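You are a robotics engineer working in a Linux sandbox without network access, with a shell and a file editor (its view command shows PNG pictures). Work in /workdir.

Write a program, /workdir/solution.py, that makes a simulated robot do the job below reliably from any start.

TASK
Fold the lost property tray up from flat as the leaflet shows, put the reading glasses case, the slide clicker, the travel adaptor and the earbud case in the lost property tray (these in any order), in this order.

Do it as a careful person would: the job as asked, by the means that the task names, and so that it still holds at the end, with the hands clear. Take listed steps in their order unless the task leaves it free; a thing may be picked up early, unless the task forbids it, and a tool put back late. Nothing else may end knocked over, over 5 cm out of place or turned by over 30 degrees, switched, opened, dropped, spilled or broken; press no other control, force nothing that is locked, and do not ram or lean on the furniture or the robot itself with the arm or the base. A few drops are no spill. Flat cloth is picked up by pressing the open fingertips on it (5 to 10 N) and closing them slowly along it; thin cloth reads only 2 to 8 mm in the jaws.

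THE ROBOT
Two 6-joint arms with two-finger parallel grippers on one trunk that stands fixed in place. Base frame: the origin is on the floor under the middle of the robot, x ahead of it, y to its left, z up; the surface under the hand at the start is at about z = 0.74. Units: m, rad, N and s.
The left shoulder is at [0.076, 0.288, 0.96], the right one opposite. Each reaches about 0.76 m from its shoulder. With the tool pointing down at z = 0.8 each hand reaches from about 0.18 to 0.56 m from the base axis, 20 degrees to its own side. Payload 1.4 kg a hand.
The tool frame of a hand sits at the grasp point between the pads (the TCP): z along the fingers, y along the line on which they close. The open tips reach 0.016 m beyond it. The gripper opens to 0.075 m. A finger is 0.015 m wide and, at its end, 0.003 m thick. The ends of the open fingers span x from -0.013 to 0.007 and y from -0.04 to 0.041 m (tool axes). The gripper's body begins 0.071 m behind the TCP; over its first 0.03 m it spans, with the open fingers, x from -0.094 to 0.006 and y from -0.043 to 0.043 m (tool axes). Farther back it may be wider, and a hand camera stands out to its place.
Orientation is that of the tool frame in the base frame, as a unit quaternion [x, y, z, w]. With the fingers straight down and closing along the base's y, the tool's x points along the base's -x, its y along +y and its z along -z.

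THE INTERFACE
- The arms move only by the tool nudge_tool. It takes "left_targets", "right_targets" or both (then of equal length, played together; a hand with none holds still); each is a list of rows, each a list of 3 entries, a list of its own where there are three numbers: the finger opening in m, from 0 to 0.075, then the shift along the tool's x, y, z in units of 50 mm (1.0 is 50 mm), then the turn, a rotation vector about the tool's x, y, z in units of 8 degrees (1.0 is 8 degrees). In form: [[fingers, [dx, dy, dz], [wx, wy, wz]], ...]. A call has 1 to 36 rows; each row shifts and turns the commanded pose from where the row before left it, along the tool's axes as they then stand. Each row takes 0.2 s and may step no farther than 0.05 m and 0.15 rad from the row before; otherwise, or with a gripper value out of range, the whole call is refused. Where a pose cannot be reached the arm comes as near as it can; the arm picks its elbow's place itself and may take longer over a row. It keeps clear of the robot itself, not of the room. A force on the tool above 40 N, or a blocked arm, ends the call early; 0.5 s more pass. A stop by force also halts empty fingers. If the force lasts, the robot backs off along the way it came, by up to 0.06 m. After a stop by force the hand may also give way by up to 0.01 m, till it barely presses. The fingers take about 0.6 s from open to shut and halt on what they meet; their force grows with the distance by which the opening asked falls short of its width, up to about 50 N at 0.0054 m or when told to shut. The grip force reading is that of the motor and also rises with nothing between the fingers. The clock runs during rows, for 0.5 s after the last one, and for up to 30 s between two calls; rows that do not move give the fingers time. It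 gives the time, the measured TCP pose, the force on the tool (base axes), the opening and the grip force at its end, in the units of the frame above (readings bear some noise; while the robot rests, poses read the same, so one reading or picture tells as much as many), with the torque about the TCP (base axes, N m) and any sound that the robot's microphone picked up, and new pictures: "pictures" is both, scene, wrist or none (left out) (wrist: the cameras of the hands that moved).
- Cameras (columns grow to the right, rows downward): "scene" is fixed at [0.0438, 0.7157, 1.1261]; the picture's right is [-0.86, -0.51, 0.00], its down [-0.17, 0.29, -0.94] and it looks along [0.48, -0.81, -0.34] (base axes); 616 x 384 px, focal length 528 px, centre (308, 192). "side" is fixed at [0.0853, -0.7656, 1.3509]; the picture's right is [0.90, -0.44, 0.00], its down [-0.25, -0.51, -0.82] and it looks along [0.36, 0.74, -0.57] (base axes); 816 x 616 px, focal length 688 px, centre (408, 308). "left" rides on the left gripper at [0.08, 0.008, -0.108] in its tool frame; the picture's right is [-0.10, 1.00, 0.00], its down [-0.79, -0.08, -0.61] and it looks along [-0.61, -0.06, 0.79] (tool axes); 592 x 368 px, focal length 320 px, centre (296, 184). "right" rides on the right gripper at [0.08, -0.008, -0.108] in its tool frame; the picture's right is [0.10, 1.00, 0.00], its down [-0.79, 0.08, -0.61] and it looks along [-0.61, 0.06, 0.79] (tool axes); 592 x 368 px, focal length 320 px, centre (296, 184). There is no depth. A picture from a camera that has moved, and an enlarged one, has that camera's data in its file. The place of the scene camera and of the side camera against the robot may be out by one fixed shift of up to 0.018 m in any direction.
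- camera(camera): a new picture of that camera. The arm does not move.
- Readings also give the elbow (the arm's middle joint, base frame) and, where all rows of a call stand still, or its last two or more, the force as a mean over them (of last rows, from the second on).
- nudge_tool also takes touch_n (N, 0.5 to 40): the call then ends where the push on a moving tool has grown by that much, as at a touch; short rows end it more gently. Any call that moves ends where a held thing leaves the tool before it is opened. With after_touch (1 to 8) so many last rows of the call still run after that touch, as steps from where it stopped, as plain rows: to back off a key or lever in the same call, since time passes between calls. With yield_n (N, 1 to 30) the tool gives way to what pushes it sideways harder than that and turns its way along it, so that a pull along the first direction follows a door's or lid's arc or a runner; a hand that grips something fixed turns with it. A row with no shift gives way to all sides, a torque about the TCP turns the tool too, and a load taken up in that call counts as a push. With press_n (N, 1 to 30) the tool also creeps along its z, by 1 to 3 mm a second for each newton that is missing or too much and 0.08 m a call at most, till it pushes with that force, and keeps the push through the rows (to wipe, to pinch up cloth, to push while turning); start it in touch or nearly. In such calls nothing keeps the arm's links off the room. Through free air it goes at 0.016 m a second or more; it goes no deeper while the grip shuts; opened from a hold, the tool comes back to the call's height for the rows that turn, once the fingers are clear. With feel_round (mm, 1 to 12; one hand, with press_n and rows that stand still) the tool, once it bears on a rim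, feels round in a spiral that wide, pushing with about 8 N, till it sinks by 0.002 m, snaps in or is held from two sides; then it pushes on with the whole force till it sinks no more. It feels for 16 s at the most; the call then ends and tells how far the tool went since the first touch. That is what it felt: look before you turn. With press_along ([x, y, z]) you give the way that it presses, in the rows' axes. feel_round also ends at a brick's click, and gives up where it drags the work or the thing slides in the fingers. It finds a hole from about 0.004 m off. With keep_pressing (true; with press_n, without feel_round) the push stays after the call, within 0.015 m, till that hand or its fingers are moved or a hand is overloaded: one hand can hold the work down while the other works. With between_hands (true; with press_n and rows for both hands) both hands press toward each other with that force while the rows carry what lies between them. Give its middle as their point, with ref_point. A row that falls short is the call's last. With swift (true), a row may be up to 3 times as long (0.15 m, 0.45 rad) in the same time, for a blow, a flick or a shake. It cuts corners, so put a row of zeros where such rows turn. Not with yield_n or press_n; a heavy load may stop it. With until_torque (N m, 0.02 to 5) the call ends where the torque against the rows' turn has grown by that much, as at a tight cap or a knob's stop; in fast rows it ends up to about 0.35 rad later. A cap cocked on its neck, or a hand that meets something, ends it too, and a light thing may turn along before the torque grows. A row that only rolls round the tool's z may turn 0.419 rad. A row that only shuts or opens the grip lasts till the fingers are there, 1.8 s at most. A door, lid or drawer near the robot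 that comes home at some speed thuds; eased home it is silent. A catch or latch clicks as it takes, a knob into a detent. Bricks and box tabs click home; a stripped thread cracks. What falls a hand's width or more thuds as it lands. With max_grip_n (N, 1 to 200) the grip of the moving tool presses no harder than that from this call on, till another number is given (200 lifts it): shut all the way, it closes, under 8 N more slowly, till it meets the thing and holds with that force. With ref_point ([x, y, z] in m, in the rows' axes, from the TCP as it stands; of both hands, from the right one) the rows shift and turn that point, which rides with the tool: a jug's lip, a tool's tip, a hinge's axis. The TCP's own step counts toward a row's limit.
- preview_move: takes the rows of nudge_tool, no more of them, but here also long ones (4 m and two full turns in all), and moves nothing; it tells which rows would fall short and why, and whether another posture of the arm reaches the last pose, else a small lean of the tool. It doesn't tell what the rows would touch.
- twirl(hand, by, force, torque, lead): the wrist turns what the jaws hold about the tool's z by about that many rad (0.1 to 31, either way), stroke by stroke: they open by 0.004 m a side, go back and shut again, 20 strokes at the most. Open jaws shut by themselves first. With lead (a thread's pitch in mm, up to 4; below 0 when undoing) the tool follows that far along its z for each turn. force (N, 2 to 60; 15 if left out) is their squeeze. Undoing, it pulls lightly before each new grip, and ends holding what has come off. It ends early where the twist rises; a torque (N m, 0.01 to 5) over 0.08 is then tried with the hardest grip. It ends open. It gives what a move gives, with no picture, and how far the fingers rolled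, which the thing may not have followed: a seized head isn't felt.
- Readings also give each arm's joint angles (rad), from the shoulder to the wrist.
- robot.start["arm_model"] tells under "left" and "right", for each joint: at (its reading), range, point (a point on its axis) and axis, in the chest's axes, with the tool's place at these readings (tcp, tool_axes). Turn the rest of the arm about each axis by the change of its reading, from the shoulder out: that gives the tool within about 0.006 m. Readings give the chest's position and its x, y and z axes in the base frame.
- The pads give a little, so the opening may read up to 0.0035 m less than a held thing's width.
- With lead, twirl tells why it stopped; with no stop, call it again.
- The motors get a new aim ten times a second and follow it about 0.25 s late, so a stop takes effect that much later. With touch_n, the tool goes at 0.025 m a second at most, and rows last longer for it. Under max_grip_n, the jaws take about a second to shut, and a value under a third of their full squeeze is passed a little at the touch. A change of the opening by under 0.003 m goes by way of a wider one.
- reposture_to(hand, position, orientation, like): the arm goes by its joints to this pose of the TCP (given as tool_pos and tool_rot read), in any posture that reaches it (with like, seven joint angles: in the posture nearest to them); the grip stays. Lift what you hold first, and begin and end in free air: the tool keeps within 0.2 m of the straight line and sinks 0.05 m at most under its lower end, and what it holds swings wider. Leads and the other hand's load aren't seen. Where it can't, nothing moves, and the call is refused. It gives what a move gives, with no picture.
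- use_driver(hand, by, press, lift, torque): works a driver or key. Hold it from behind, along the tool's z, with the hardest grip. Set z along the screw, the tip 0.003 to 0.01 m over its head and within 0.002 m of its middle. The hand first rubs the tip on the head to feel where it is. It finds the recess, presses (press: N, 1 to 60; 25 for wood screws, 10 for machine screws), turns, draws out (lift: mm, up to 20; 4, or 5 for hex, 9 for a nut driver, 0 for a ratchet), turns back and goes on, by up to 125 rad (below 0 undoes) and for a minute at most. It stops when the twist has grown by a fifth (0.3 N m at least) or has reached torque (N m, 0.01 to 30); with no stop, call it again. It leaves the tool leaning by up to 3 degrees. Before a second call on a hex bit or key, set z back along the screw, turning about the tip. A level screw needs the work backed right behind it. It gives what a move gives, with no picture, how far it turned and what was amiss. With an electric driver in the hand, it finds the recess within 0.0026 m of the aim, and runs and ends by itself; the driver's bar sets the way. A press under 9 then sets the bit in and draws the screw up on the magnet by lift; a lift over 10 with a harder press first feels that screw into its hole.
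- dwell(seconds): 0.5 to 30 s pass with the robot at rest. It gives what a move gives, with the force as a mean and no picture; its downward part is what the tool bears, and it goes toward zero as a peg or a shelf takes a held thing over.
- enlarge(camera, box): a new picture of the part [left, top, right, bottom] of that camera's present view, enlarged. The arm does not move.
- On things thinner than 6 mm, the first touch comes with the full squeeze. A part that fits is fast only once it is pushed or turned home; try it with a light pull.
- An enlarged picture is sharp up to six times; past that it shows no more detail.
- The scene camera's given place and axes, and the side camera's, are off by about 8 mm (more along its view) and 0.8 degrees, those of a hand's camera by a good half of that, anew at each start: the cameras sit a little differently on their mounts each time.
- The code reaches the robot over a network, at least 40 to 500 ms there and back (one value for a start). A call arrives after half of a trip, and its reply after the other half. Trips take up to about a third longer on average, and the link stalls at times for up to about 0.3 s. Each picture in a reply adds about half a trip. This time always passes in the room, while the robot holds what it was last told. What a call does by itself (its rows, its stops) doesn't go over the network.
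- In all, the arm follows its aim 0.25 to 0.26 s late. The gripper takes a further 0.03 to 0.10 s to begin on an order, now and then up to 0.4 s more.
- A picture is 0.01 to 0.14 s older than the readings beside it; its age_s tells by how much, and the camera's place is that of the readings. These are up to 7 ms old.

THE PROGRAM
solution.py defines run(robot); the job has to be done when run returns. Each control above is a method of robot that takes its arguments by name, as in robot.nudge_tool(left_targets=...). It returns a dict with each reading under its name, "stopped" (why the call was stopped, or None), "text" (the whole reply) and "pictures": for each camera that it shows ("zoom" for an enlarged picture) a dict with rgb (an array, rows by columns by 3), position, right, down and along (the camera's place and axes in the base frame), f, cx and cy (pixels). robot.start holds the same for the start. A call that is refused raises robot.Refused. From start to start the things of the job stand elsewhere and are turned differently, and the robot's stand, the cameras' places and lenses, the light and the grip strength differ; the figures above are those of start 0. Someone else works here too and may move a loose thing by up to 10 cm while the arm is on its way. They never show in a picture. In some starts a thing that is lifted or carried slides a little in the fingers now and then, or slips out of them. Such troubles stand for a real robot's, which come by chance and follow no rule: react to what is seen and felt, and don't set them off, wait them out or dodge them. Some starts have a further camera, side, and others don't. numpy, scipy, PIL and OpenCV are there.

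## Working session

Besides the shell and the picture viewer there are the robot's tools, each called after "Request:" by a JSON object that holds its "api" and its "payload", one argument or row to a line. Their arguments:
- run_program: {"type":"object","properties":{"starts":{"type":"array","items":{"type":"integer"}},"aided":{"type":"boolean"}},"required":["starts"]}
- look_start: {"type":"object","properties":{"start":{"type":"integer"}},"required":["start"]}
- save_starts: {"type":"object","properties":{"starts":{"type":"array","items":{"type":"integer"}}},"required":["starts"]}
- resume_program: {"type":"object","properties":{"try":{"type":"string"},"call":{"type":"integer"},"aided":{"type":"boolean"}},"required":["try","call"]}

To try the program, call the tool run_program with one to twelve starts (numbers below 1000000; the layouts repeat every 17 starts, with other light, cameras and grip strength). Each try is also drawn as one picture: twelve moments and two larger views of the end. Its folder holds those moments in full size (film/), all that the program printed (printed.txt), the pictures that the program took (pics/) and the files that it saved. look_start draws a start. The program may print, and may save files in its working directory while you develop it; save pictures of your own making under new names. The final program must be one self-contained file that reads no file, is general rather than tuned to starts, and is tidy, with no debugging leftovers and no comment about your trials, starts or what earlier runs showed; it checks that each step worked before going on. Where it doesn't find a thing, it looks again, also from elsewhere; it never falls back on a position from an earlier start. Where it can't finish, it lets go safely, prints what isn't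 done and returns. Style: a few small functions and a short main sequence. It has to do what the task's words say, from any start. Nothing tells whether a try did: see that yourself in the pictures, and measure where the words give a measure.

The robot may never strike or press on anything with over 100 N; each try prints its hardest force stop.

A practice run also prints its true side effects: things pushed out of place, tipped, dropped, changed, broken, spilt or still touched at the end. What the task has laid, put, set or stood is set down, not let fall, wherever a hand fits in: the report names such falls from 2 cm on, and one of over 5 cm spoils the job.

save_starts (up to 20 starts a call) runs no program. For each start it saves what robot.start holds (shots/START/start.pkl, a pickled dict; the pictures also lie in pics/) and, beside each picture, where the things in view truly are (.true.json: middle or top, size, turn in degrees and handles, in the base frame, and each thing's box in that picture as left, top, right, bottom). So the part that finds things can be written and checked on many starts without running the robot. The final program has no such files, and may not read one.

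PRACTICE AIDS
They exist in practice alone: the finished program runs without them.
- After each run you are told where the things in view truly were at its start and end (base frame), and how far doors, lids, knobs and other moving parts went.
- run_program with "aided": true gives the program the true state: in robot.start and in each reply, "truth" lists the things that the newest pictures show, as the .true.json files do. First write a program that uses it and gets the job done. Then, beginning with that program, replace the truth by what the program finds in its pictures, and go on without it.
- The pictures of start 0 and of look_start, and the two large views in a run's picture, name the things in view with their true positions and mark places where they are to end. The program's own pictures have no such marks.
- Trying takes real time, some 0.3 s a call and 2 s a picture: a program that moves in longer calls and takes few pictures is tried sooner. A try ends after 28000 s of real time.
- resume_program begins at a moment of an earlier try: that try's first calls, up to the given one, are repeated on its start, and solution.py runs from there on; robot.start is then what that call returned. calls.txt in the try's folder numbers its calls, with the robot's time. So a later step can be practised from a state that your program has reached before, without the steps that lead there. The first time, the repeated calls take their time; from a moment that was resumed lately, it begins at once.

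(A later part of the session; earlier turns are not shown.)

Request:
{"api": "run_program", "payload": {
  "starts": [20,24,26,29,30,31,32,33],
  "aided": true
}}

```text
start 20: the program ran to its end; ended at 665 s after 362 calls; force stops 0; side effects: none; picture: runs/102_start20/film.png
truly, at the start (base frame, m): lost property tray middle [0.38, -0.021, 0.741], turned -73.0 degrees; reading glasses case middle [0.569, 0.292, 0.756], turned -27.0 degrees; lost property tray inside top [0.384, -0.02, 0.743], turned -73.0 degrees; slide clicker middle [0.444, -0.309, 0.75], turned -66.0 degrees; travel adaptor middle [0.335, -0.363, 0.759], turned -133.0 degrees; earbud case middle [0.286, 0.28, 0.752], turned -68.0 degrees; lost property tray left outer wall middle [0.336, 0.122, 0.741], turned to 0.0 degrees (shut 90.0, open 0.0); lost property tray left wall top middle [0.327, 0.15, 0.741], turned to 0.0 degrees (shut 90.0, open 0.0); lost property tray left inner wall middle [0.318, 0.178, 0.741], turned to 0.0 degrees (shut 90.0, open 0.0); lost property tray left front ear middle [0.237, 0.096, 0.741], turned to 0.0 degrees (shut 90.0, open 0.0); lost property tray left back ear middle [0.432, 0.156, 0.741], turned to 0.0 degrees (shut 90.0, open 0.0); lost property tray front wall middle [0.282, -0.052, 0.741], turned to 0.0 degrees (shut 90.0, open 0.0); lost property tray right front ear middle [0.329, -0.199, 0.741], turned to 0.0 degrees (shut 90.0, open 0.0); lost property tray back wall middle [0.479, 0.009, 0.741], turned to 0.0 degrees (shut 90.0, open 0.0); lost property tray right outer wall middle [0.425, -0.165, 0.741], turned to 0.0 degrees (shut 90.0, open 0.0); lost property tray right wall top middle [0.434, -0.193,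 0.741], turned to 0.0 degrees (shut 90.0, open 0.0)
truly, at the end (base frame, m): lost property tray middle [0.395, -0.007, 0.741], turned -88.0 degrees; reading glasses case middle [0.569, 0.292, 0.756], turned -27.0 degrees; lost property tray inside top [0.399, -0.006, 0.743], turned -88.0 degrees; slide clicker middle [0.444, -0.309, 0.75], turned -66.0 degrees; travel adaptor middle [0.335, -0.363, 0.759], turned -133.0 degrees; earbud case middle [0.286, 0.28, 0.752], turned -68.0 degrees; lost property tray right front ear middle [0.357, -0.129, 0.769], turned to 89.6 degrees (shut 90.0, open 0.0); lost property tray right wall top middle [0.4, -0.127, 0.795], turned to 88.1 degrees (shut 90.0, open 0.0); lost property tray left wall top middle [0.39, 0.113, 0.794], turned to 91.6 degrees (shut 90.0, open 0.0); lost property tray left front ear middle [0.347, 0.112, 0.769], turned to 89.6 degrees (shut 90.0, open 0.0); lost property tray right outer wall middle [0.4, -0.13, 0.768], turned to 89.4 degrees (shut 90.0, open 0.0); lost property tray right inner wall middle [0.4, -0.123, 0.769], turned to 91.1 degrees (shut 90.0, open 0.0); lost property tray left outer wall middle [0.39, 0.117, 0.768], turned to 89.5 degrees (shut 90.0, open 0.0); lost property tray left inner wall middle [0.39, 0.11, 0.768], turned to 87.6 degrees (shut 90.0, open 0.0); lost property tray right back ear middle [0.443, -0.125, 0.769], turned to 89.6 degrees (shut 90.0, open 0.0); lost property tray left back ear middle [0.433, 0.115, 0.769], turned to 89.6 degrees (shut 90.0, open 0.0)
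truly, parts that move: lost property tray left outer wall turns from 90 (shut) to 0 (open) degrees: 0 at the start, 0 to 90.5 on the way, 89.5 at the end; lost property tray left wall top turns from 90 (shut) to 0 (open) degrees: 0 at the start, -0.2 to 100 on the way, 91.6 at the end; lost property tray left inner wall turns from 90 (shut) to 0 (open) degrees: 0 at the start, 0 to 104.4 on the way, 87.6 at the end; lost property tray left front ear turns from 90 (shut) to 0 (open) degrees: 0 at the start, -3.7 to 151.1 on the way, 89.6 at the end; lost property tray left back ear turns from 90 (shut) to 0 (open) degrees: 0 at the start, -23.2 to 150.6 on the way, 89.6 at the end; lost property tray front wall turns from 90 (shut) to 0 (open) degrees: 0 at the start, 0 to 137.2 on the way, 87 at the end; lost property tray right front ear turns from 90 (shut) to 0 (open) degrees: 0 at the start, -3.7 to 152.2 on the way, 89.6 at the end; lost property tray back wall turns from 90 (shut) to 0 (open) degrees: 0 at the start, 0 to 144.5 on the way, 85.2 at the end

start 24: the program ran to its end; ended at 696 s after 389 calls; force stops 2, the hardest at 40 N; side effects: none; picture: runs/102_start24/film.png
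truly, at the start (base frame, m): lost property tray middle [0.378, -0.047, 0.741], turned -76.0 degrees; reading glasses case middle [0.582, 0.212, 0.756], turned -90.0 degrees; lost property tray inside top [0.382, -0.046, 0.743], turned -76.0 degrees; slide clicker middle [0.365, -0.382, 0.75], turned 137.0 degrees; travel adaptor middle [0.308, -0.497, 0.759], turned -142.0 degrees; earbud case middle [0.223, 0.219, 0.752], turned -16.0 degrees; lost property tray left front ear middle [0.243, 0.079, 0.741], turned to 0.0 degrees (shut 90.0, open 0.0); lost property tray left outer wall middle [0.343, 0.099, 0.741], turned to 0.0 degrees (shut 90.0, open 0.0); lost property tray left wall top middle [0.336, 0.128, 0.741], turned to 0.0 degrees (shut 90.0, open 0.0); lost property tray front wall middle [0.278, -0.071, 0.741], turned to 0.0 degrees (shut 90.0, open 0.0); lost property tray left inner wall middle [0.329, 0.157, 0.741], turned to 0.0 degrees (shut 90.0, open 0.0); lost property tray left back ear middle [0.441, 0.127, 0.741], turned to 0.0 degrees (shut 90.0, open 0.0); lost property tray right front ear middle [0.315, -0.221, 0.741], turned to 0.0 degrees (shut 90.0, open 0.0); lost property tray back wall middle [0.478, -0.023, 0.741], turned to 0.0 degrees (shut 90.0, open 0.0); lost property tray right outer wall middle [0.413, -0.193, 0.741], turned to 0.0 degrees (shut 90.0, open 0.0); lost property tray right wall top middle [0.42, -0.222, 0.741], turned to 0.0 degrees (shut 90.0, open 0.0)
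truly, at the end (base frame, m): lost property tray middle [0.379, -0.028, 0.741], turned -89.0 degrees; reading glasses case middle [0.582, 0.212, 0.756], turned -90.0 degrees; lost property tray inside top [0.383, -0.028, 0.743], turned -89.0 degrees; slide clicker middle [0.365, -0.382, 0.75], turned 137.0 degrees; travel adaptor middle [0.308, -0.497, 0.759], turned -142.0 degrees; earbud case middle [0.223, 0.219, 0.752], turned -16.0 degrees; lost property tray right wall top middle [0.381, -0.149, 0.794], turned to 91.3 degrees (shut 90.0, open 0.0); lost property tray right front ear middle [0.338, -0.149, 0.768], turned to 89.6 degrees (shut 90.0, open 0.0); lost property tray right outer wall middle [0.381, -0.152, 0.768], turned to 89.5 degrees (shut 90.0, open 0.0); lost property tray right inner wall middle [0.381, -0.145, 0.768], turned to 87.9 degrees (shut 90.0, open 0.0); lost property tray right back ear middle [0.424, -0.148, 0.768], turned to 89.6 degrees (shut 90.0, open 0.0); lost property tray left wall top middle [0.377, 0.092, 0.794], turned to 93.3 degrees (shut 90.0, open 0.0); lost property tray left front ear middle [0.334, 0.091, 0.768], turned to 89.6 degrees (shut 90.0, open 0.0); lost property tray left outer wall middle [0.377, 0.095, 0.768], turned to 89.5 degrees (shut 90.0, open 0.0); lost property tray left inner wall middle [0.377, 0.088, 0.768], turned to 85.9 degrees (shut 90.0, open 0.0); lost property tray left back ear middle [0.42, 0.092, 0.768], turned to 89.6 degrees (shut 90.0, open 0.0)
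truly, parts that move: lost property tray left front ear turns from 90 (shut) to 0 (open) degrees: 0 at the start, -4.4 to 151.7 on the way, 89.6 at the end; lost property tray left outer wall turns from 90 (shut) to 0 (open) degrees: 0 at the start, 0 to 90.9 on the way, 89.5 at the end; lost property tray left wall top turns from 90 (shut) to 0 (open) degrees: 0 at the start, -0.7 to 98.5 on the way, 93.3 at the end; lost property tray front wall turns from 90 (shut) to 0 (open) degrees: 0 at the start, 0 to 136.7 on the way, 88.1 at the end; lost property tray left inner wall turns from 90 (shut) to 0 (open) degrees: 0 at the start, -0.6 to 101.5 on the way, 85.9 at the end; lost property tray left back ear turns from 90 (shut) to 0 (open) degrees: 0 at the start, -21.6 to 149.8 on the way, 89.6 at the end; lost property tray right front ear turns from 90 (shut) to 0 (open) degrees: 0 at the start, -4.4 to 152.2 on the way, 89.6 at the end; lost property tray back wall turns from 90 (shut) to 0 (open) degrees: 0 at the start, 0 to 143.9 on the way, 87.4 at the end

start 26: the program ran to its end; ended at 684 s after 392 calls; force stops 1, the hardest at 40 N; side effects: none; picture: runs/102_start26/film.png
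truly, at the start (base frame, m): lost property tray middle [0.34, 0.124, 0.741], turned 105.0 degrees; reading glasses case middle [0.372, 0.541, 0.756], turned -35.0 degrees; lost property tray inside top [0.336, 0.123, 0.743], turned 105.0 degrees; slide clicker middle [0.344, -0.373, 0.75], turned 92.0 degrees; travel adaptor middle [0.503, -0.25, 0.759], turned 161.0 degrees; earbud case middle [0.251, 0.458, 0.752], turned 92.0 degrees; lost property tray right outer wall middle [0.301, 0.269, 0.741], turned to 0.0 degrees (shut 90.0, open 0.0); lost property tray right wall top middle [0.293, 0.298, 0.741], turned to 0.0 degrees (shut 90.0, open 0.0); lost property tray right inner wall middle [0.286, 0.326, 0.741], turned to 0.0 degrees (shut 90.0, open 0.0); lost property tray right front ear middle [0.398, 0.299, 0.741], turned to 0.0 degrees (shut 90.0, open 0.0); lost property tray right back ear middle [0.201, 0.246, 0.741], turned to 0.0 degrees (shut 90.0, open 0.0); lost property tray front wall middle [0.439, 0.151, 0.741], turned to 0.0 degrees (shut 90.0, open 0.0); lost property tray back wall middle [0.24, 0.097, 0.741], turned to 0.0 degrees (shut 90.0, open 0.0); lost property tray left inner wall middle [0.394, -0.078, 0.741], turned to 0.0 degrees (shut 90.0, open 0.0); lost property tray left outer wall middle [0.379, -0.021, 0.741], turned to 0.0 degrees (shut 90.0, open 0.0); lost property tray left back ear middle [0.282, -0.052, 0.741], turned to 0.0 degrees (shut 90.0, open 0.0)
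truly, at the end (base frame, m): lost property tray middle [0.386, 0.043, 0.741], turned 91.0 degrees; reading glasses case middle [0.372, 0.541, 0.756], turned -35.0 degrees; lost property tray inside top [0.382, 0.043, 0.743], turned 91.0 degrees; slide clicker middle [0.344, -0.373, 0.75], turned 92.0 degrees; travel adaptor middle [0.503, -0.25, 0.759], turned 161.0 degrees; earbud case middle [0.251, 0.458, 0.752], turned 92.0 degrees; lost property tray right wall top middle [0.385, 0.164, 0.795], turned to 85.0 degrees (shut 90.0, open 0.0); lost property tray right back ear middle [0.341, 0.163, 0.769], turned to 89.6 degrees (shut 90.0, open 0.0); lost property tray right outer wall middle [0.385, 0.167, 0.768], turned to 89.5 degrees (shut 90.0, open 0.0); lost property tray right inner wall middle [0.385, 0.16, 0.769], turned to 94.2 degrees (shut 90.0, open 0.0); lost property tray right front ear middle [0.428, 0.164, 0.769], turned to 89.6 degrees (shut 90.0, open 0.0); lost property tray left wall top middle [0.388, -0.077, 0.795], turned to 89.7 degrees (shut 90.0, open 0.0); lost property tray left back ear middle [0.344, -0.077, 0.769], turned to 89.6 degrees (shut 90.0, open 0.0); lost property tray left outer wall middle [0.388, -0.08, 0.768], turned to 89.4 degrees (shut 90.0, open 0.0); lost property tray left inner wall middle [0.388, -0.073, 0.768], turned to 89.6 degrees (shut 90.0, open 0.0); lost property tray back wall middle [0.308, 0.042, 0.768], turned to 86.0 degrees (shut 90.0, open 0.0)
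truly, parts that move: lost property tray right outer wall turns from 90 (shut) to 0 (open) degrees: 0 at the start, -0.1 to 90.5 on the way, 89.5 at the end; lost property tray right wall top turns from 90 (shut) to 0 (open) degrees: 0 at the start, -0.2 to 101.7 on the way, 85 at the end; lost property tray right inner wall turns from 90 (shut) to 0 (open) degrees: 0 at the start, -0.1 to 112.1 on the way, 94.2 at the end; lost property tray right front ear turns from 90 (shut) to 0 (open) degrees: 0 at the start, -27.8 to 149.9 on the way, 89.6 at the end; lost property tray right back ear turns from 90 (shut) to 0 (open) degrees: 0 at the start, -6.1 to 151.9 on the way, 89.6 at the end; lost property tray front wall turns from 90 (shut) to 0 (open) degrees: 0 at the start, 0 to 148.2 on the way, 86.3 at the end; lost property tray back wall turns from 90 (shut) to 0 (open) degrees: 0 at the start, 0 to 138.9 on the way, 86 at the end; lost property tray left inner wall turns from 90 (shut) to 0 (open) degrees: 0 at the start, 0 to 110.6 on the way, 89.6 at the end

start 29: the program ran to its end; ended at 539 s after 339 calls; force stops 1, the hardest at 40 N; side effects: lost tray right inner is still touched; picture: runs/102_start29/film.png
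truly, at the start (base frame, m): lost property tray middle [0.48, -0.045, 0.741], turned 91.0 degrees; reading glasses case middle [0.537, 0.362, 0.756], turned 128.0 degrees; lost property tray inside top [0.476, -0.045, 0.743], turned 91.0 degrees; slide clicker middle [0.391, -0.47, 0.75], turned -13.0 degrees; travel adaptor middle [0.436, -0.352, 0.759], turned 31.0 degrees; earbud case middle [0.404, 0.291, 0.752], turned 146.0 degrees; lost property tray left back ear middle [0.382, -0.202, 0.741], turned to 0.0 degrees (shut 90.0, open 0.0); lost property tray right back ear middle [0.374, 0.107, 0.741], turned to 0.0 degrees (shut 90.0, open 0.0); lost property tray back wall middle [0.376, -0.048, 0.741], turned to 0.0 degrees (shut 90.0, open 0.0); lost property tray left outer wall middle [0.483, -0.195, 0.741], turned to 0.0 degrees (shut 90.0, open 0.0); lost property tray left wall top middle [0.484, -0.225, 0.741], turned to 0.0 degrees (shut 90.0, open 0.0); lost property tray right outer wall middle [0.476, 0.105, 0.741], turned to 0.0 degrees (shut 90.0, open 0.0); lost property tray left inner wall middle [0.485, -0.254, 0.741], turned to 0.0 degrees (shut 90.0, open 0.0); lost property tray right wall top middle [0.475, 0.135, 0.741], turned to 0.0 degrees (shut 90.0, open 0.0); lost property tray right inner wall middle [0.474, 0.164, 0.741], turned to 0.0 degrees (shut 90.0, open 0.0); lost property tray left front ear middle [0.585, -0.197, 0.741], turned to 0.0 degrees (shut 90.0, open 0.0)
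truly, at the end (base frame, m): lost property tray middle [0.116, -0.336, 0.071], turned 87.0 degrees; reading glasses case middle [0.537, 0.362, 0.756], turned 128.0 degrees; lost property tray inside top [0.12, -0.335, 0.069], turned 87.0 degrees; slide clicker middle [0.391, -0.47, 0.75], turned -13.0 degrees; travel adaptor middle [0.436, -0.352, 0.759], turned 31.0 degrees; earbud case middle [0.404, 0.291, 0.752], turned 146.0 degrees
truly, parts that move: lost property tray left back ear turns from 90 (shut) to 0 (open) degrees: 0 at the start, -0.1 to 0.8 on the way, 0.2 at the end; lost property tray right back ear turns from 90 (shut) to 0 (open) degrees: 0 at the start, -0.3 to 0.3 on the way, -0.2 at the end; lost property tray back wall turns from 90 (shut) to 0 (open) degrees: 0 at the start, 0 to 28.7 on the way, 9.9 at the end; lost property tray left outer wall turns from 90 (shut) to 0 (open) degrees: 0 at the start, -0.1 to 2.2 on the way, 0.1 at the end; lost property tray left wall top turns from 90 (shut) to 0 (open) degrees: 0 at the start, -0.2 to 0 on the way, -0.1 at the end; lost property tray right outer wall turns from 90 (shut) to 0 (open) degrees: 0 at the start, -0.1 to 1.5 on the way, 0 at the end; lost property tray left inner wall turns from 90 (shut) to 0 (open) degrees: 0 at the start, 0 to 0.2 on the way, 0.1 at the end; lost property tray right wall top turns from 90 (shut) to 0 (open) degrees: 0 at the start, -0.1 to 0 on the way, -0.1 at the end

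start 30: the program ran to its end; ended at 470 s after 290 calls; force stops 2, the hardest at 40 N; side effects: none; picture: runs/102_start30/film.png
truly, at the start (base frame, m): lost property tray middle [0.401, -0.044, 0.741], turned -99.0 degrees; reading glasses case middle [0.547, 0.386, 0.756], turned -72.0 degrees; lost property tray inside top [0.405, -0.045, 0.743], turned -99.0 degrees; slide clicker middle [0.448, -0.441, 0.75], turned -103.0 degrees; travel adaptor middle [0.391, -0.334, 0.759], turned -71.0 degrees; earbud case middle [0.575, 0.221, 0.752], turned 41.0 degrees; lost property tray right wall top middle [0.373, -0.222, 0.741], turned to 0.0 degrees (shut 90.0, open 0.0); lost property tray right outer wall middle [0.378, -0.192, 0.741], turned to 0.0 degrees (shut 90.0, open 0.0); lost property tray right inner wall middle [0.369, -0.251, 0.741], turned to 0.0 degrees (shut 90.0, open 0.0); lost property tray right front ear middle [0.277, -0.18, 0.741], turned to 0.0 degrees (shut 90.0, open 0.0); lost property tray right back ear middle [0.478, -0.212, 0.741], turned to 0.0 degrees (shut 90.0, open 0.0); lost property tray front wall middle [0.3, -0.028, 0.741], turned to 0.0 degrees (shut 90.0, open 0.0); lost property tray back wall middle [0.503, -0.06, 0.741], turned to 0.0 degrees (shut 90.0, open 0.0); lost property tray left outer wall middle [0.425, 0.104, 0.741], turned to 0.0 degrees (shut 90.0, open 0.0); lost property tray left front ear middle [0.325, 0.124, 0.741], turned to 0.0 degrees (shut 90.0, open 0.0); lost property tray left inner wall middle [0.434, 0.163, 0.741], turned to 0.0 degrees (shut 90.0, open 0.0)
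truly, at the end (base frame, m): lost property tray middle [0.374, -0.045, 0.742], turned -94.0 degrees; reading glasses case middle [0.547, 0.386, 0.756], turned -72.0 degrees; lost property tray inside top [0.378, -0.045, 0.743], turned -94.0 degrees; slide clicker middle [0.448, -0.441, 0.75], turned -103.0 degrees; travel adaptor middle [0.391, -0.338, 0.759], turned -68.0 degrees; earbud case middle [0.575, 0.221, 0.752], turned 41.0 degrees; lost property tray right back ear middle [0.452, -0.204, 0.766], turned to -16.4 degrees (shut 90.0, open 0.0); lost property tray right inner wall middle [0.359, -0.253, 0.742], turned to -0.3 degrees (shut 90.0, open 0.0); lost property tray right wall top middle [0.361, -0.224, 0.742], turned to -0.1 degrees (shut 90.0, open 0.0); lost property tray right outer wall middle [0.363, -0.194, 0.742], turned to 0.2 degrees (shut 90.0, open 0.0); lost property tray right front ear middle [0.262, -0.191, 0.747], turned to 0.0 degrees (shut 90.0, open 0.0); lost property tray left front ear middle [0.285, 0.117, 0.747], turned to -0.1 degrees (shut 90.0, open 0.0); lost property tray left inner wall middle [0.39, 0.164, 0.741], turned to 0.1 degrees (shut 90.0, open 0.0); lost property tray back wall middle [0.453, -0.05, 0.768], turned to 83.9 degrees (shut 90.0, open 0.0); lost property tray left wall top middle [0.387, 0.135, 0.742], turned to -0.1 degrees (shut 90.0, open 0.0); lost property tray left outer wall middle [0.385, 0.105, 0.742], turned to 0.0 degrees (shut 90.0, open 0.0)
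truly, parts that move: lost property tray right wall top turns from 90 (shut) to 0 (open) degrees: 0 at the start, -0.3 to 0.1 on the way, -0.1 at the end; lost property tray right outer wall turns from 90 (shut) to 0 (open) degrees: 0 at the start, -0.4 to 2.4 on the way, 0.2 at the end; lost property tray right inner wall turns from 90 (shut) to 0 (open) degrees: 0 at the start, -0.3 to 0.3 on the way, -0.3 at the end; lost property tray right front ear turns from 90 (shut) to 0 (open) degrees: 0 at the start, -0.2 to 0.5 on the way, 0 at the end; lost property tray right back ear turns from 90 (shut) to 0 (open) degrees: 0 at the start, -33.6 to 0.1 on the way, -16.4 at the end; lost property tray front wall turns from 90 (shut) to 0 (open) degrees: 0 at the start, 0 to 30.4 on the way, 13.2 at the end; lost property tray back wall turns from 90 (shut) to 0 (open) degrees: 0 at the start, 0 to 149.5 on the way, 83.9 at the end; lost property tray left outer wall turns from 90 (shut) to 0 (open) degrees: 0 at the start, 0 to 1.7 on the way, 0 at the end

start 31: the program ran to its end; ended at 815 s after 487 calls; force stops 2, the hardest at 40 N; side effects: none; picture: runs/102_start31/film.png
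truly, at the start (base frame, m): lost property tray middle [0.35, -0.085, 0.741], turned -92.0 degrees; reading glasses case middle [0.427, 0.281, 0.756], turned 42.0 degrees; lost property tray inside top [0.354, -0.085, 0.743], turned -92.0 degrees; slide clicker middle [0.255, -0.422, 0.75], turned -127.0 degrees; travel adaptor middle [0.33, -0.525, 0.759], turned -86.0 degrees; earbud case middle [0.221, 0.335, 0.752], turned 172.0 degrees; lost property tray left front ear middle [0.254, 0.073, 0.741], turned to 0.0 degrees (shut 90.0, open 0.0); lost property tray right outer wall middle [0.345, -0.235, 0.741], turned to 0.0 degrees (shut 90.0, open 0.0); lost property tray right wall top middle [0.344, -0.265, 0.741], turned to 0.0 degrees (shut 90.0, open 0.0); lost property tray right inner wall middle [0.343, -0.294, 0.741], turned to 0.0 degrees (shut 90.0, open 0.0); lost property tray right front ear middle [0.243, -0.236, 0.741], turned to 0.0 degrees (shut 90.0, open 0.0); lost property tray left outer wall middle [0.356, 0.065, 0.741], turned to 0.0 degrees (shut 90.0, open 0.0); lost property tray left wall top middle [0.357, 0.095, 0.741], turned to 0.0 degrees (shut 90.0, open 0.0); lost property tray left inner wall middle [0.358, 0.124, 0.741], turned to 0.0 degrees (shut 90.0, open 0.0); lost property tray right back ear middle [0.446, -0.243, 0.741], turned to 0.0 degrees (shut 90.0, open 0.0); lost property tray front wall middle [0.247, -0.081, 0.741], turned to 0.0 degrees (shut 90.0, open 0.0)
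truly, at the end (base frame, m): lost property tray middle [0.396, -0.06, 0.741], turned -94.0 degrees; reading glasses case middle [0.427, 0.281, 0.756], turned 42.0 degrees; lost property tray inside top [0.4, -0.06, 0.743], turned -94.0 degrees; slide clicker middle [0.255, -0.422, 0.75], turned -127.0 degrees; travel adaptor middle [0.33, -0.525, 0.759], turned -86.0 degrees; earbud case middle [0.221, 0.335, 0.752], turned 172.0 degrees; lost property tray right wall top middle [0.387, -0.18, 0.794], turned to 93.8 degrees (shut 90.0, open 0.0); lost property tray right front ear middle [0.344, -0.177, 0.768], turned to 89.6 degrees (shut 90.0, open 0.0); lost property tray right outer wall middle [0.387, -0.183, 0.768], turned to 89.5 degrees (shut 90.0, open 0.0); lost property tray right inner wall middle [0.388, -0.176, 0.768], turned to 85.4 degrees (shut 90.0, open 0.0); lost property tray right back ear middle [0.43, -0.183, 0.768], turned to 89.6 degrees (shut 90.0, open 0.0); lost property tray left front ear middle [0.362, 0.063, 0.768], turned to 89.6 degrees (shut 90.0, open 0.0); lost property tray left wall top middle [0.405, 0.06, 0.795], turned to 88.3 degrees (shut 90.0, open 0.0); lost property tray front wall middle [0.319, -0.054, 0.768], turned to 87.7 degrees (shut 90.0, open 0.0); lost property tray left outer wall middle [0.405, 0.063, 0.768], turned to 89.4 degrees (shut 90.0, open 0.0); lost property tray left inner wall middle [0.405, 0.056, 0.769], turned to 91.0 degrees (shut 90.0, open 0.0)
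truly, parts that move: lost property tray left front ear turns from 90 (shut) to 0 (open) degrees: 0 at the start, -4.4 to 151.9 on the way, 89.6 at the end; lost property tray right outer wall turns from 90 (shut) to 0 (open) degrees: 0 at the start, -0.2 to 90.5 on the way, 89.5 at the end; lost property tray right wall top turns from 90 (shut) to 0 (open) degrees: 0 at the start, -0.3 to 99.5 on the way, 93.8 at the end; lost property tray right inner wall turns from 90 (shut) to 0 (open) degrees: 0 at the start, 0 to 99.8 on the way, 85.4 at the end; lost property tray right front ear turns from 90 (shut) to 0 (open) degrees: 0 at the start, -4.4 to 152.1 on the way, 89.6 at the end; lost property tray left outer wall turns from 90 (shut) to 0 (open) degrees: 0 at the start, -0.3 to 91.1 on the way, 89.4 at the end; lost property tray left wall top turns from 90 (shut) to 0 (open) degrees: 0 at the start, -0.2 to 106.1 on the way, 88.3 at the end; lost property tray left inner wall turns from 90 (shut) to 0 (open) degrees: 0 at the start, -0.2 to 111.8 on the way, 91 at the end

start 32: the program ran to its end; ended at 333 s after 174 calls; force stops 2, the hardest at 40 N; side effects: none; picture: runs/102_start32/film.png
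truly, at the start (base frame, m): lost property tray middle [0.449, -0.062, 0.741], turned 113.0 degrees; reading glasses case middle [0.62, 0.308, 0.756], turned 116.0 degrees; lost property tray inside top [0.446, -0.063, 0.743], turned 113.0 degrees; slide clicker middle [0.517, -0.468, 0.75], turned 116.0 degrees; travel adaptor middle [0.438, -0.363, 0.759], turned -74.0 degrees; earbud case middle [0.473, 0.302, 0.752], turned 50.0 degrees; lost property tray right inner wall middle [0.366, 0.131, 0.741], turned to 0.0 degrees (shut 90.0, open 0.0); lost property tray right wall top middle [0.378, 0.104, 0.741], turned to 0.0 degrees (shut 90.0, open 0.0); lost property tray left back ear middle [0.417, -0.244, 0.741], turned to 0.0 degrees (shut 90.0, open 0.0); lost property tray right back ear middle [0.295, 0.04, 0.741], turned to 0.0 degrees (shut 90.0, open 0.0); lost property tray right outer wall middle [0.39, 0.076, 0.741], turned to 0.0 degrees (shut 90.0, open 0.0); lost property tray back wall middle [0.355, -0.103, 0.741], turned to 0.0 degrees (shut 90.0, open 0.0); lost property tray right front ear middle [0.482, 0.121, 0.741], turned to 0.0 degrees (shut 90.0, open 0.0); lost property tray left outer wall middle [0.509, -0.199, 0.741], turned to 0.0 degrees (shut 90.0, open 0.0); lost property tray left wall top middle [0.521, -0.227, 0.741], turned to 0.0 degrees (shut 90.0, open 0.0); lost property tray left inner wall middle [0.532, -0.254, 0.741], turned to 0.0 degrees (shut 90.0, open 0.0)
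truly, at the end (base frame, m): lost property tray middle [0.414, -0.037, 0.741], turned 90.0 degrees; reading glasses case middle [0.62, 0.308, 0.756], turned 116.0 degrees; lost property tray inside top [0.41, -0.037, 0.743], turned 90.0 degrees; slide clicker middle [0.517, -0.468, 0.75], turned 116.0 degrees; travel adaptor middle [0.438, -0.363, 0.759], turned -74.0 degrees; earbud case middle [0.473, 0.302, 0.752], turned 50.0 degrees; lost property tray left back ear middle [0.314, -0.192, 0.744], turned to 0.2 degrees (shut 90.0, open 0.0); lost property tray left inner wall middle [0.416, -0.247, 0.742], turned to 0.1 degrees (shut 90.0, open 0.0); lost property tray left wall top middle [0.416, -0.217, 0.742], turned to -0.2 degrees (shut 90.0, open 0.0); lost property tray left outer wall middle [0.415, -0.187, 0.742], turned to 0.0 degrees (shut 90.0, open 0.0); lost property tray right back ear middle [0.312, 0.116, 0.745], turned to 1.3 degrees (shut 90.0, open 0.0); lost property tray right inner wall middle [0.413, 0.172, 0.742], turned to 0.1 degrees (shut 90.0, open 0.0); lost property tray right wall top middle [0.413, 0.143, 0.742], turned to -0.2 degrees (shut 90.0, open 0.0); lost property tray right outer wall middle [0.413, 0.113, 0.742], turned to 0.3 degrees (shut 90.0, open 0.0); lost property tray left front ear middle [0.515, -0.191, 0.751], turned to -0.0 degrees (shut 90.0, open 0.0); lost property tray back wall middle [0.311, -0.038, 0.744], turned to 6.4 degrees (shut 90.0, open 0.0)
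truly, parts that move: lost property tray right inner wall turns from 90 (shut) to 0 (open) degrees: 0 at the start, 0 to 0.2 on the way, 0.1 at the end; lost property tray right wall top turns from 90 (shut) to 0 (open) degrees: 0 at the start, -0.2 to 0 on the way, -0.2 at the end; lost property tray left back ear turns from 90 (shut) to 0 (open) degrees: 0 at the start, 0 to 0.2 on the way, 0.2 at the end; lost property tray right back ear turns from 90 (shut) to 0 (open) degrees: 0 at the start, 0 to 1.4 on the way, 1.3 at the end; lost property tray right outer wall turns from 90 (shut) to 0 (open) degrees: 0 at the start, 0 to 1.8 on the way, 0.3 at the end; lost property tray back wall turns from 90 (shut) to 0 (open) degrees: 0 at the start, -0.1 to 25.4 on the way, 6.4 at the end; lost property tray right front ear turns from 90 (shut) to 0 (open) degrees: 0 at the start, 0 to 0.2 on the way, -0 at the end; lost property tray left outer wall turns from 90 (shut) to 0 (open) degrees: 0 at the start, 0 to 2.1 on the way, 0 at the end

start 33: the program ran to its end; ended at 648 s after 352 calls; force stops 0; side effects: none; picture: runs/102_start33/film.png
truly, at the start (base frame, m): lost property tray middle [0.332, 0.038, 0.741], turned -92.0 degrees; reading glasses case middle [0.373, 0.377, 0.756], turned 9.0 degrees; lost property tray inside top [0.336, 0.038, 0.743], turned -92.0 degrees; slide clicker middle [0.569, -0.26, 0.75], turned 104.0 degrees; travel adaptor middle [0.297, -0.318, 0.759], turned 51.0 degrees; earbud case middle [0.242, 0.392, 0.752], turned -98.0 degrees; lost property tray right outer wall middle [0.326, -0.112, 0.741], turned to 0.0 degrees (shut 90.0, open 0.0); lost property tray right wall top middle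 [0.325, -0.141, 0.741], turned to 0.0 degrees (shut 90.0, open 0.0); lost property tray right inner wall middle [0.324, -0.171, 0.741], turned to 0.0 degrees (shut 90.0, open 0.0); lost property tray right front ear middle [0.224, -0.112, 0.741], turned to 0.0 degrees (shut 90.0, open 0.0); lost property tray left wall top middle [0.339, 0.218, 0.741], turned to 0.0 degrees (shut 90.0, open 0.0); lost property tray left outer wall middle [0.338, 0.188, 0.741], turned to 0.0 degrees (shut 90.0, open 0.0); lost property tray left inner wall middle [0.34, 0.247, 0.741], turned to 0.0 degrees (shut 90.0, open 0.0); lost property tray right back ear middle [0.427, -0.12, 0.741], turned to 0.0 degrees (shut 90.0, open 0.0); lost property tray left back ear middle [0.44, 0.188, 0.741], turned to 0.0 degrees (shut 90.0, open 0.0); lost property tray left front ear middle [0.236, 0.197, 0.741], turned to 0.0 degrees (shut 90.0, open 0.0)
truly, at the end (base frame, m): lost property tray middle [0.4, 0.041, 0.741], turned -94.0 degrees; reading glasses case middle [0.373, 0.377, 0.756], turned 9.0 degrees; lost property tray inside top [0.404, 0.041, 0.743], turned -94.0 degrees; slide clicker middle [0.569, -0.26, 0.75], turned 104.0 degrees; travel adaptor middle [0.297, -0.318, 0.759], turned 51.0 degrees; earbud case middle [0.242, 0.392, 0.752], turned -98.0 degrees; lost property tray left wall top middle [0.407, 0.161, 0.794], turned to 91.0 degrees (shut 90.0, open 0.0); lost property tray left front ear middle [0.365, 0.164, 0.767], turned to 89.6 degrees (shut 90.0, open 0.0); lost property tray left outer wall middle [0.407, 0.164, 0.768], turned to 89.5 degrees (shut 90.0, open 0.0); lost property tray left inner wall middle [0.407, 0.157, 0.768], turned to 88.3 degrees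 (shut 90.0, open 0.0); lost property tray left back ear middle [0.45, 0.158, 0.769], turned to 89.6 degrees (shut 90.0, open 0.0); lost property tray right wall top middle [0.392, -0.079, 0.794], turned to 91.3 degrees (shut 90.0, open 0.0); lost property tray right front ear middle [0.35, -0.076, 0.767], turned to 89.6 degrees (shut 90.0, open 0.0); lost property tray front wall middle [0.323, 0.046, 0.768], turned to 90.2 degrees (shut 90.0, open 0.0); lost property tray right outer wall middle [0.392, -0.082, 0.768], turned to 89.5 degrees (shut 90.0, open 0.0); lost property tray right inner wall middle [0.392, -0.075, 0.768], turned to 87.9 degrees (shut 90.0, open 0.0)
truly, parts that move: lost property tray right outer wall turns from 90 (shut) to 0 (open) degrees: 0 at the start, 0 to 90.5 on the way, 89.5 at the end; lost property tray right wall top turns from 90 (shut) to 0 (open) degrees: 0 at the start, -0.2 to 104.2 on the way, 91.3 at the end; lost property tray right inner wall turns from 90 (shut) to 0 (open) degrees: 0 at the start, 0 to 110.1 on the way, 87.9 at the end; lost property tray right front ear turns from 90 (shut) to 0 (open) degrees: 0 at the start, -3.3 to 152 on the way, 89.6 at the end; lost property tray left wall top turns from 90 (shut) to 0 (open) degrees: 0 at the start, -0.2 to 104.7 on the way, 91 at the end; lost property tray left outer wall turns from 90 (shut) to 0 (open) degrees: 0 at the start, 0 to 90.1 on the way, 89.5 at the end; lost property tray left inner wall turns from 90 (shut) to 0 (open) degrees: 0 at the start, 0 to 102.6 on the way, 88.3 at the end; lost property tray right back ear turns from 90 (shut) to 0 (open) degrees: 0 at the start, -23.1 to 151.5 on the way, 89.6 at the end
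```

```bash
cd /workdir; for d in runs/102_*; do echo "== $d"; grep -E '^(drag|STOP|FINAL|SEARCH|DONE|[FN] done|levers|wall|ears|the )' $d/log.txt | cut -c1-130; done
```

```text
== runs/102_start20
drag [ 0.395  -0.0222  0.    ] [ 0.39  -0.023  3.564]
F done 82.05926130062291
drag [ 0.405 -0.018  0.   ] [ 0.405 -0.017 -0.274]
N done 83.40526536523284
DONE True
STOP the held thing left th seat:684<roll_end:678<end:713 [[0, 1, 18], [0, 1, 4]] row 5 (right
DONE True
FINAL F=85.2 N=87.0 eFL=89.6 eFR=89.6 eNL=89.6 eNR=89.6 iL=87.6 iR=91.1 oL=89.5 oR=89.4 tL=91.6 tR=88.1 | tray 2,1,1 1 tilt 0 664.
== runs/102_start24
STOP the force on the tool  photo:489<take:720<dataset:728 [[1, 1, -1], [5, -1, 0]] row 12 (righ
drag [ 0.395 -0.04   0.   ] [ 0.389 -0.048  1.399]
STOP the force on the tool  lever:619<start_walls:628 [[0, 0, 18], [16, 2, 2]] row 7 (left 
SEARCH 0.09 0.085
drag [ 0.39 -0.04  0.  ] [ 0.388 -0.032 -0.001]
F done 81.70221026499672
drag [ 0.405  -0.0303  0.    ] [ 0.411 -0.03  -0.406]
N done 82.61563479234701
STOP the held thing left th roll_end:676<end:713 [[-5, 3, 4], [3, 1, 15]] row 1 (left 
STOP the held thing left th roll_end:677<end:713 [[-1, 2, 0], [2, 1, 17]] row 3 (left 
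STOP the held thing left th seat:684<roll_end:678<end:713 [[-6, 7, 1], [-1, -1, 19]] row 5 (left 
DONE True
STOP the held thing left th roll_end:676<end:713 [[0, 3, 17], [-2, -1, 2]] row 2 (right
STOP the held thing left th roll_end:677<end:713 [[0, -1, 18], [2, 1, 4]] row 4 (right
STOP the held thing left th seat:684<roll_end:678<end:713 [[4, -4, 19], [1, 0, 0]] row 6 (right
DONE True
FINAL F=87.4 N=88.1 eFL=89.6 eFR=89.6 eNL=89.6 eNR=89.6 iL=85.9 iR=87.9 oL=89.5 oR=89.5 tL=93.3 tR=91.3 | tray -5,-0,1 1 tilt 0 69
== runs/102_start26
drag [0.395 0.04  0.   ] [0.395 0.053 1.87 ]
STOP the arm was blocked (f lever:619<start_walls:628 [[7, 0, 1], [1, 0, 20]] row 6 (right
STOP  crease:483<overfold:476<wall:639 [[-1, -3, 14], [0, 0, 0]] row 1 (row 1  the arm would meet the robot's bo
STOP the force on the tool  overfold:476<wall:639 [[-2, 0, 27], [0, 0, 0]] row 2 (left 
F done 89.96996614790095
drag [0.405  0.0392 0.    ] [0.405 0.042 1.856]
N done 83.5074022232996
drag [0.405 0.04  0.   ] [0.4   0.041 0.193]
STOP the held thing left th seat:684<roll_end:678<end:713 [[0, 0, 2], [2, 1, 18]] row 5 (left 
DONE True
STOP the held thing left th seat:684<roll_end:678<end:713 [[0, -1, 17], [0, 1, 3]] row 5 (right
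DONE True
FINAL F=86.3 N=86.0 eFL=89.6 eFR=89.6 eNL=89.6 eNR=89.6 iL=94.2 iR=89.6 oL=89.5 oR=89.4 tL=85.0 tR=89.7 | tray -2,4,1 1 tilt 0 684
== runs/102_start29
drag [ 0.425 -0.04   0.   ] [ 0.433 -0.04   1.326]
STOP the force on the tool  lever:619<start_walls:628 [[0, -1, 19], [18, 5, 0]] row 6 (left 
drag [ 0.39 -0.04  0.  ] [ 0.396 -0.037 -0.034]
drag [ 0.39   -0.0363  0.    ] [ 0.391 -0.036 -1.912]
F done 80.71274621850742
drag [ 0.405  -0.0329  0.    ] [ 0.401 -0.033 -2.16 ]
drag [ 0.405 -0.04   0.   ] [ 0.403 -0.04  -1.401]
drag [ 0.405 -0.04   0.   ] [ 0.409 -0.04   0.003]
STOP  step:446<release:468<wall:639 [[1, 0, 0], [-3, -1, 2]] row 2 (row 2  the arm would meet the robot's bo
SEARCH 41793.0 0.558
drag [ 0.405 -0.04   0.   ] [  0.934   0.151 -26.829]
the left hand cannot reach [0.981 0.353 0.853]
FINAL F=72.7 N=9.9 eFL=-0.7 eFR=-0.7 | tray -510,-804,-669 24 tilt 162 539.2
== runs/102_start30
drag [ 0.395 -0.04   0.   ] [ 0.405 -0.04  -0.934]
STOP the force on the tool  lever:619<start_walls:628 [[0, 1, 19], [10, 0, 1]] row 7 (left 
drag [ 0.39   -0.0383  0.    ] [ 0.39  -0.036  0.075]
drag [ 0.39   -0.0306  0.    ] [ 0.394 -0.033  0.912]
F done 85.35894453860956
drag [ 0.405  -0.0343  0.    ] [ 0.409 -0.032  0.562]
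drag [ 0.405  -0.0299  0.    ] [ 0.392 -0.035 -2.229]
STOP  step:446<seize:451<wall:637 [[1, 0, 0], [-2, -2, 12]] row 3 (row 3  the arm would meet the robot's bo
STOP  step:446<release:468<wall:639 [[1, 0, 0], [2, 1, 15]] row 1 (row 1  the arm would meet the robot's bo
SEARCH 0.217 0.05
drag [ 0.405  -0.0355  0.    ] [ 0.374 -0.068 -4.888]
SEARCH 0.089 0.047
drag [ 0.405 -0.04   0.   ] [ 0.379 -0.056 -5.979]
STOP the force on the tool  drag:522<centre:528<wall:633 [[-2, 1, 11], [0, 3, 22]] row 3 (right
drag [ 0.405 -0.04   0.   ] [ 0.384 -0.047 -5.809]
drag
FINAL F=83.9 N=13.2 eFL=-16.5 eFR=-16.4 iR=-0.3 | tray -10,1,2 2 tilt 0 469.6
== runs/102_start31
drag [ 0.395 -0.04   0.   ] [ 0.397 -0.042  0.187]
STOP the arm was blocked (f lever:619<start_walls:628 [[0, 1, 20], [10, -1, 0]] row 6 (left 
STOP the arm was blocked (h step:446<roll:463<wall:638 [[2, 1, 0], [2, 0, 12]] row 7 (right
drag [ 0.39 -0.04  0.  ] [ 0.385 -0.04  -1.335]
F done 79.9384735088
drag [ 0.405 -0.04   0.   ] [ 0.403 -0.04  -0.139]
STOP  step:446<seize:451<wall:637 [[1, 0, 1], [-4, -2, 13]] row 4 (row 4  the arm would meet the robot's bo
STOP  step:446<release:468<wall:639 [[1, 0, 0], [1, 1, 19]] row 1 (row 1  the arm would meet the robot's bo
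STOP the force on the tool  drag:522<centre:528<wall:633 [[-3, 1, 10], [1, 2, 28]] row 4 (right
drag [ 0.405 -0.04   0.   ] [ 0.368 -0.077  0.908]
drag [ 0.405 -0.04   0.   ] [ 0.402 -0.046  1.008]
N done 83.29905968981478
STOP the held thing left th seat:684<roll_end:678<end:713 [[-1, 0, 5], [-1, 0, 22]] row 5 (left 
DONE True
STOP the force on the tool  raise_end:665<end:713 [[2, 0, 16], [0, -4, 10]] row 3 (right
STOP the held thing left th seat:684<roll_end:678<end:713 [[0, 0, 19], [-1, 0, 6]] row 5 (right
DONE True
FINAL F=87.7 N=87.7 eFL=89.6 eFR=89.6 eNL=89.6 eNR=89.6 iL=91.0 iR=85.4 oL=89.4 oR=89.5 tL=88.3 tR=93.8 | tray -4,-8,1 -1 tilt 0 8
== runs/102_start32
drag [ 0.4031 -0.04    0.    ] [ 0.416 -0.046  5.639]
drag [ 0.4031 -0.04    0.    ] [ 0.409 -0.042  1.554]
STOP the force on the tool  lever:619<start_walls:628 [[0, -1, 19], [8, 2, -2]] row 7 (left 
STOP the force on the tool  lever:617<start_walls:628 [[0, -2, 17], [-14, -6, -1]] row 5 (right
levers
FINAL F=22.4 N=6.4 eNL=1.3 oL=0.3 | tray 10,1,1 -0 tilt 0 332.8
== runs/102_start33
drag [0.395 0.04  0.   ] [ 0.395  0.045 -1.33 ]
F done 82.30235939318347
drag [0.405 0.038 0.   ] [0.412 0.041 0.228]
N done 82.9592405357973
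DONE True
STOP the held thing left th roll_end:677<end:713 [[1, 1, 17], [1, 0, 2]] row 2 (right
STOP the held thing left th press:572<seat:684<roll_end:678<end:713 [[-2, 1, 1], [4, 4, -2]] row 3 (right
DONE True
FINAL F=86.9 N=90.2 eFL=89.6 eFR=89.6 eNL=89.6 eNR=89.6 iL=88.3 iR=87.9 oL=89.5 oR=89.5 tL=91.0 tR=91.3 | tray 3,-2,1 -2 tilt 0 64
```

```bash
cd /workdir; for s in 29 30 31; do echo "== $s"; sed -n '/F done/,/CKPT walls/p' runs/102_start$s/log.txt | cut -c1-150 | head -24; done; echo == 32; cut -c1-120 runs/102_start32/log.txt | head -40; grep -h "meet the robot" -r runs/102_start30/printed.txt | head -2
```

```text
== 29
F done 80.71274621850742
drag [ 0.405  -0.0329  0.    ] [ 0.401 -0.033 -2.16 ]
N r 11/49/7 11/49/7 18/48/8 10/24/0
drag [ 0.405 -0.04   0.   ] [ 0.403 -0.04  -1.401]
N r 10/50/0 9/40/2
N r 10/50/1 9/32/1
drag [ 0.405 -0.04   0.   ] [ 0.409 -0.04   0.003]
N r 10/50/0 10/48/8 9/0/25
SOUND thud, thud
STOP  step:446<release:468<wall:639 [[1, 0, 0], [-3, -1, 2]] row 2 (row 2  the arm would meet the robot's bo
N r 10/49/0 10/24/0
SEARCH 41793.0 0.558
drag [ 0.405 -0.04   0.   ] [  0.934   0.151 -26.829]
the left hand cannot reach [0.981 0.353 0.853]
FINAL F=72.7 N=9.9 eFL=-0.7 eFR=-0.7 | tray -510,-804,-669 24 tilt 162 539.2
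== 30
F done 85.35894453860956
drag [ 0.405  -0.0343  0.    ] [ 0.409 -0.032  0.562]
  seen 22.2/16.5 miss 0.032 [ 0.404 -0.03   0.536]  tray -4,1,1 1 
N r 12/46/0 11/28/3 11/0/30
  seen 18.1/11.8 miss 0.029 [ 0.389 -0.03   2.328]  tray -4,1,1 2 
N r 12/48/13 12/48/12 16/48/11 14/0/0
drag [ 0.405  -0.0299  0.    ] [ 0.392 -0.035 -2.229]
  seen 18.4/12.7 miss 0.028 [ 0.387 -0.035 -2.148]  tray -4,1,1 1 
STOP  step:446<seize:451<wall:637 [[1, 0, 0], [-2, -2, 12]] row 3 (row 3  the arm would meet the robot's bo
STOP  step:446<release:468<wall:639 [[1, 0, 0], [2, 1, 15]] row 1 (row 1  the arm would meet the robot's bo
N r
SEARCH 0.217 0.05
drag [ 0.405  -0.0355  0.    ] [ 0.374 -0.068 -4.888]
SEARCH 0.089 0.047
drag [ 0.405 -0.04   0.   ] [ 0.379 -0.056 -5.979]
STOP the force on the tool  drag:522<centre:528<wall:633 [[-2, 1, 11], [0, 3, 22]] row 3 (right
drag [ 0.405 -0.04   0.   ] [ 0.384 -0.047 -5.809]
drag
FINAL F=83.9 N=13.2 eFL=-16.5 eFR=-16.4 iR=-0.3 | tray -10,1,2 2 tilt 0 469.6
== 31
F done 79.9384735088
drag [ 0.405 -0.04   0.   ] [ 0.403 -0.04  -0.139]
  seen 21.8/13.6 miss 0.024 [ 0.401 -0.039  0.002]  tray -1,-7,1 -
N r 11/48/13 11/48/12 10/23/0 10/0/36
  seen 16.5/10.0 miss 0.023 [ 0.388 -0.041 -0.949]  tray -0,-8,1 -
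STOP  step:446<seize:451<wall:637 [[1, 0, 1], [-4, -2, 13]] row 4 (row 4  the arm would meet the robot's bo
STOP  step:446<release:468<wall:639 [[1, 0, 0], [1, 1, 19]] row 1 (row 1  the arm would meet the robot's bo
N r
STOP the force on the tool  drag:522<centre:528<wall:633 [[-3, 1, 10], [1, 2, 28]] row 4 (right
drag [ 0.405 -0.04   0.   ] [ 0.368 -0.077  0.908]
drag [ 0.405 -0.04   0.   ] [ 0.402 -0.046  1.008]
  seen 17.4/10.4 miss 0.022 [ 0.399 -0.045  1.238]  tray -0,-8,1 -
N r 12/56/8 12/56/8 28/54/9 42/48/13 56/48/13 59/48/12
  seen 32.2/26.5 miss 0.023 [ 0.399 -0.046  1.262]  tray -1,-8,1 -
N r 28/53/8 28/53/8 45/48/8 59/44/11 74/43/11 77/43/10 c87/30/10 c114/11/6 c134/2/28 137/2/54 137/2/54 88/2/54
N done 83.29905968981478
CKPT walls 294
== 32
CAL [ 0.4381 -0.0624 23.476 ] 1411 1679 0.18 [2, 2]
CKPT cal 29
drag [ 0.4031 -0.04    0.    ] [ 0.416 -0.046  5.639]
drag [ 0.4031 -0.04    0.    ] [ 0.409 -0.042  1.554]
 in (208,-1,4) g65 b(0,-0) 0 0 | y11 0
 16 (202,50,3) g66 b(0,-0) 11 2 | y9 0
 32 (183,105,2) g66 b(0,-0) 20 4 | y1 0
STOP the force on the tool  lever:619<start_walls:628 [[0, -1, 19], [8, 2, -2]] row 7 (left 
 54 (118,128,9) g64 b(0,-0) 6 1 | y13 0
F=0.7 N=7.3 eNL=1.0 oL=0.5 | tray 11,-0,1 0 tilt 0
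look 0.027 [ 0.409 -0.042  1.635] [7, 0]  tray 11,0,1 0 
 in (208,0,4) g65 b(0,-0) 0 8 | y-12 0
 16 (200,47,3) g65 b(0,-0) 11 16 | y-14 -1
 32 (179,93,2) g65 b(0,-0) 25 19 | y-20 -1
 54 (111,153,4) g65 b(0,-0) 52 18 | y-43 -1
 back (216,71,2) g65 b(0,-0) 17 12 | y-15 -1
F=16.7 N=11.5 eNL=0.8 oL=0.9 oR=0.9 | tray 12,3,1 -1 tilt 0
look 0.025 [ 0.409 -0.041  1.149] [9, 15]  tray 12,2,1 -0
 in (201,1,4) g66 b(0,-0) 0 23 | y11 -0
 16 (185,50,5) g66 b(0,-0) 12 34 | y9 -0
 32 (158,97,7) g65 b(0,-0) 25 40 | y3 -0
F=22.2 N=6.8 eNL=0.8 oL=0.6 oR=0.4 | tray 11,2,1 -0 tilt 0
look 0.024 [ 0.408 -0.04   0.976] [6, 20]  tray 12,1,1 0 
 in (199,1,5) g66 b(0,-0) 0 26 | y11 0
 16 (182,51,6) g66 b(0,-0) 13 35 | y9 0
 32 (151,97,8) g65 b(0,-0) 25 37 | y1 0
F=22.3 N=6.6 eNL=1.2 oL=0.5 | tray 10,1,1 0 tilt 0
look 0.026 [ 0.407 -0.04   0.515] [6, 22]  tray 11,1,1 0 
 in (198,1,5) g66 b(0,-0) 0 28 | y10 0
 16 (182,50,6) g66 b(0,-0) 13 34 | y8 -1
 32 (149,95,8) g65 b(0,-0) 24 37 | y0 -1
F=22.2 N=6.3 eNL=1.3 oL=0.4 oR=0.3 | tray 9,2,1 -1 tilt 0
look 0.024 [ 0.405 -0.039  0.22 ] [7, 21]  tray 11,1,1 -0
STOP the force on the tool  lever:617<start_walls:628 [[0, -2, 17], [-14, -6, -1]] row 5 (right
 in (201,1,5) g65 b(0,-0) 1 24 | y12 1
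 16 (185,47,6) g65 b(0,-0) 12 33 | y10 -0
 32 (157,97,7) g65 b(0,-0) 25 37 | y3 -0
F=22.2 N=6.3 eNL=1.2 oL=0.5 | tray 11,-0,1 -0 tilt 0
look 0.026 [ 0.405 -0.04   0.22 ] [6, 22]  tray 11,1,1 -0
 in (199,0,6) g65 b(0,-0) 1 22 | y11 -0
```

```bash
cd /workdir; for s in 20 24 26 31 33; do grep -hE "^ (pinch|\([0-9]+, [0-9]+, |70 |press|hard)|SOUND|DONE" runs/102_start$s/log.txt | awk '/^ 70/{printf "top%s ",$6} /^ hard/{printf "hard%s/%s ",$6,$7} /^ pinch/{printf "%s ",$1} /^ \(/{printf "%s%s%s:%s ",$1,$2,$3,$8} /SOUND/{printf "CLICK "} /^ press/{printf "press%s:%s ",$2,$6} /DONE/{print ""}'; done | cut -c1-260
```

```text
top100 hard76/104 pinch0 CLICK (14,24,24.0):80 press(-3,59,1):94 
top106 hard71/110 pinch0 (14,24,23.8):69 (22,24,23.8):78 (22,17,25.3):80 CLICK (22,13,25.3):80 press(-1,58,0):88 
top93 CLICK hard80/101 press(-2,58,1):94 
top90 hard71/109 pinch0 (14,24,34.5):70 (22,24,35.2):70 (22,17,35.2):70 (22,13,34.9):70 (22,10,34.9):71 (22,7,34.9):71 (22,5,34.9):71 pinch7 (12,7,18.1):72 (18,7,18.7):79 CLICK (23,7,19.0):80 press(-0,57,-0):92 
top102 hard68/112 pinch0 (14,24,20.4):70 CLICK (22,24,21.2):81 press(-0,57,0):85 
top85 hard70/111 pinch0 (14,24,35.3):70 (22,24,35.5):70 (22,17,36.5):70 (22,13,35.2):70 (22,10,34.9):70 (22,7,34.7):70 (22,5,35.0):70 pinch7 (12,7,19.3):72 CLICK (18,7,18.4):80 press(-4,58,0):90 
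top106 hard68/112 pinch0 (14,24,31.2):69 (22,24,31.5):70 (22,17,31.1):70 (22,13,31.8):70 (22,10,32.1):70 (22,7,31.4):70 (22,5,31.7):70 pinch7 (12,7,6.5):74 (18,7,6.1):72 (23,7,6.5):71 (27,7,4.9):71 pinch0 (14,24,20.0):71 (22,24,20.9):75 (22,17,21.3):77 (22,13,
top93 CLICK hard81/100 press(-3,56,1):94 
top105 hard78/103 CLICK pinch0 press(-3,57,0):91 
top104 hard70/110 CLICK pinch0 press(-7,59,0):91 
```

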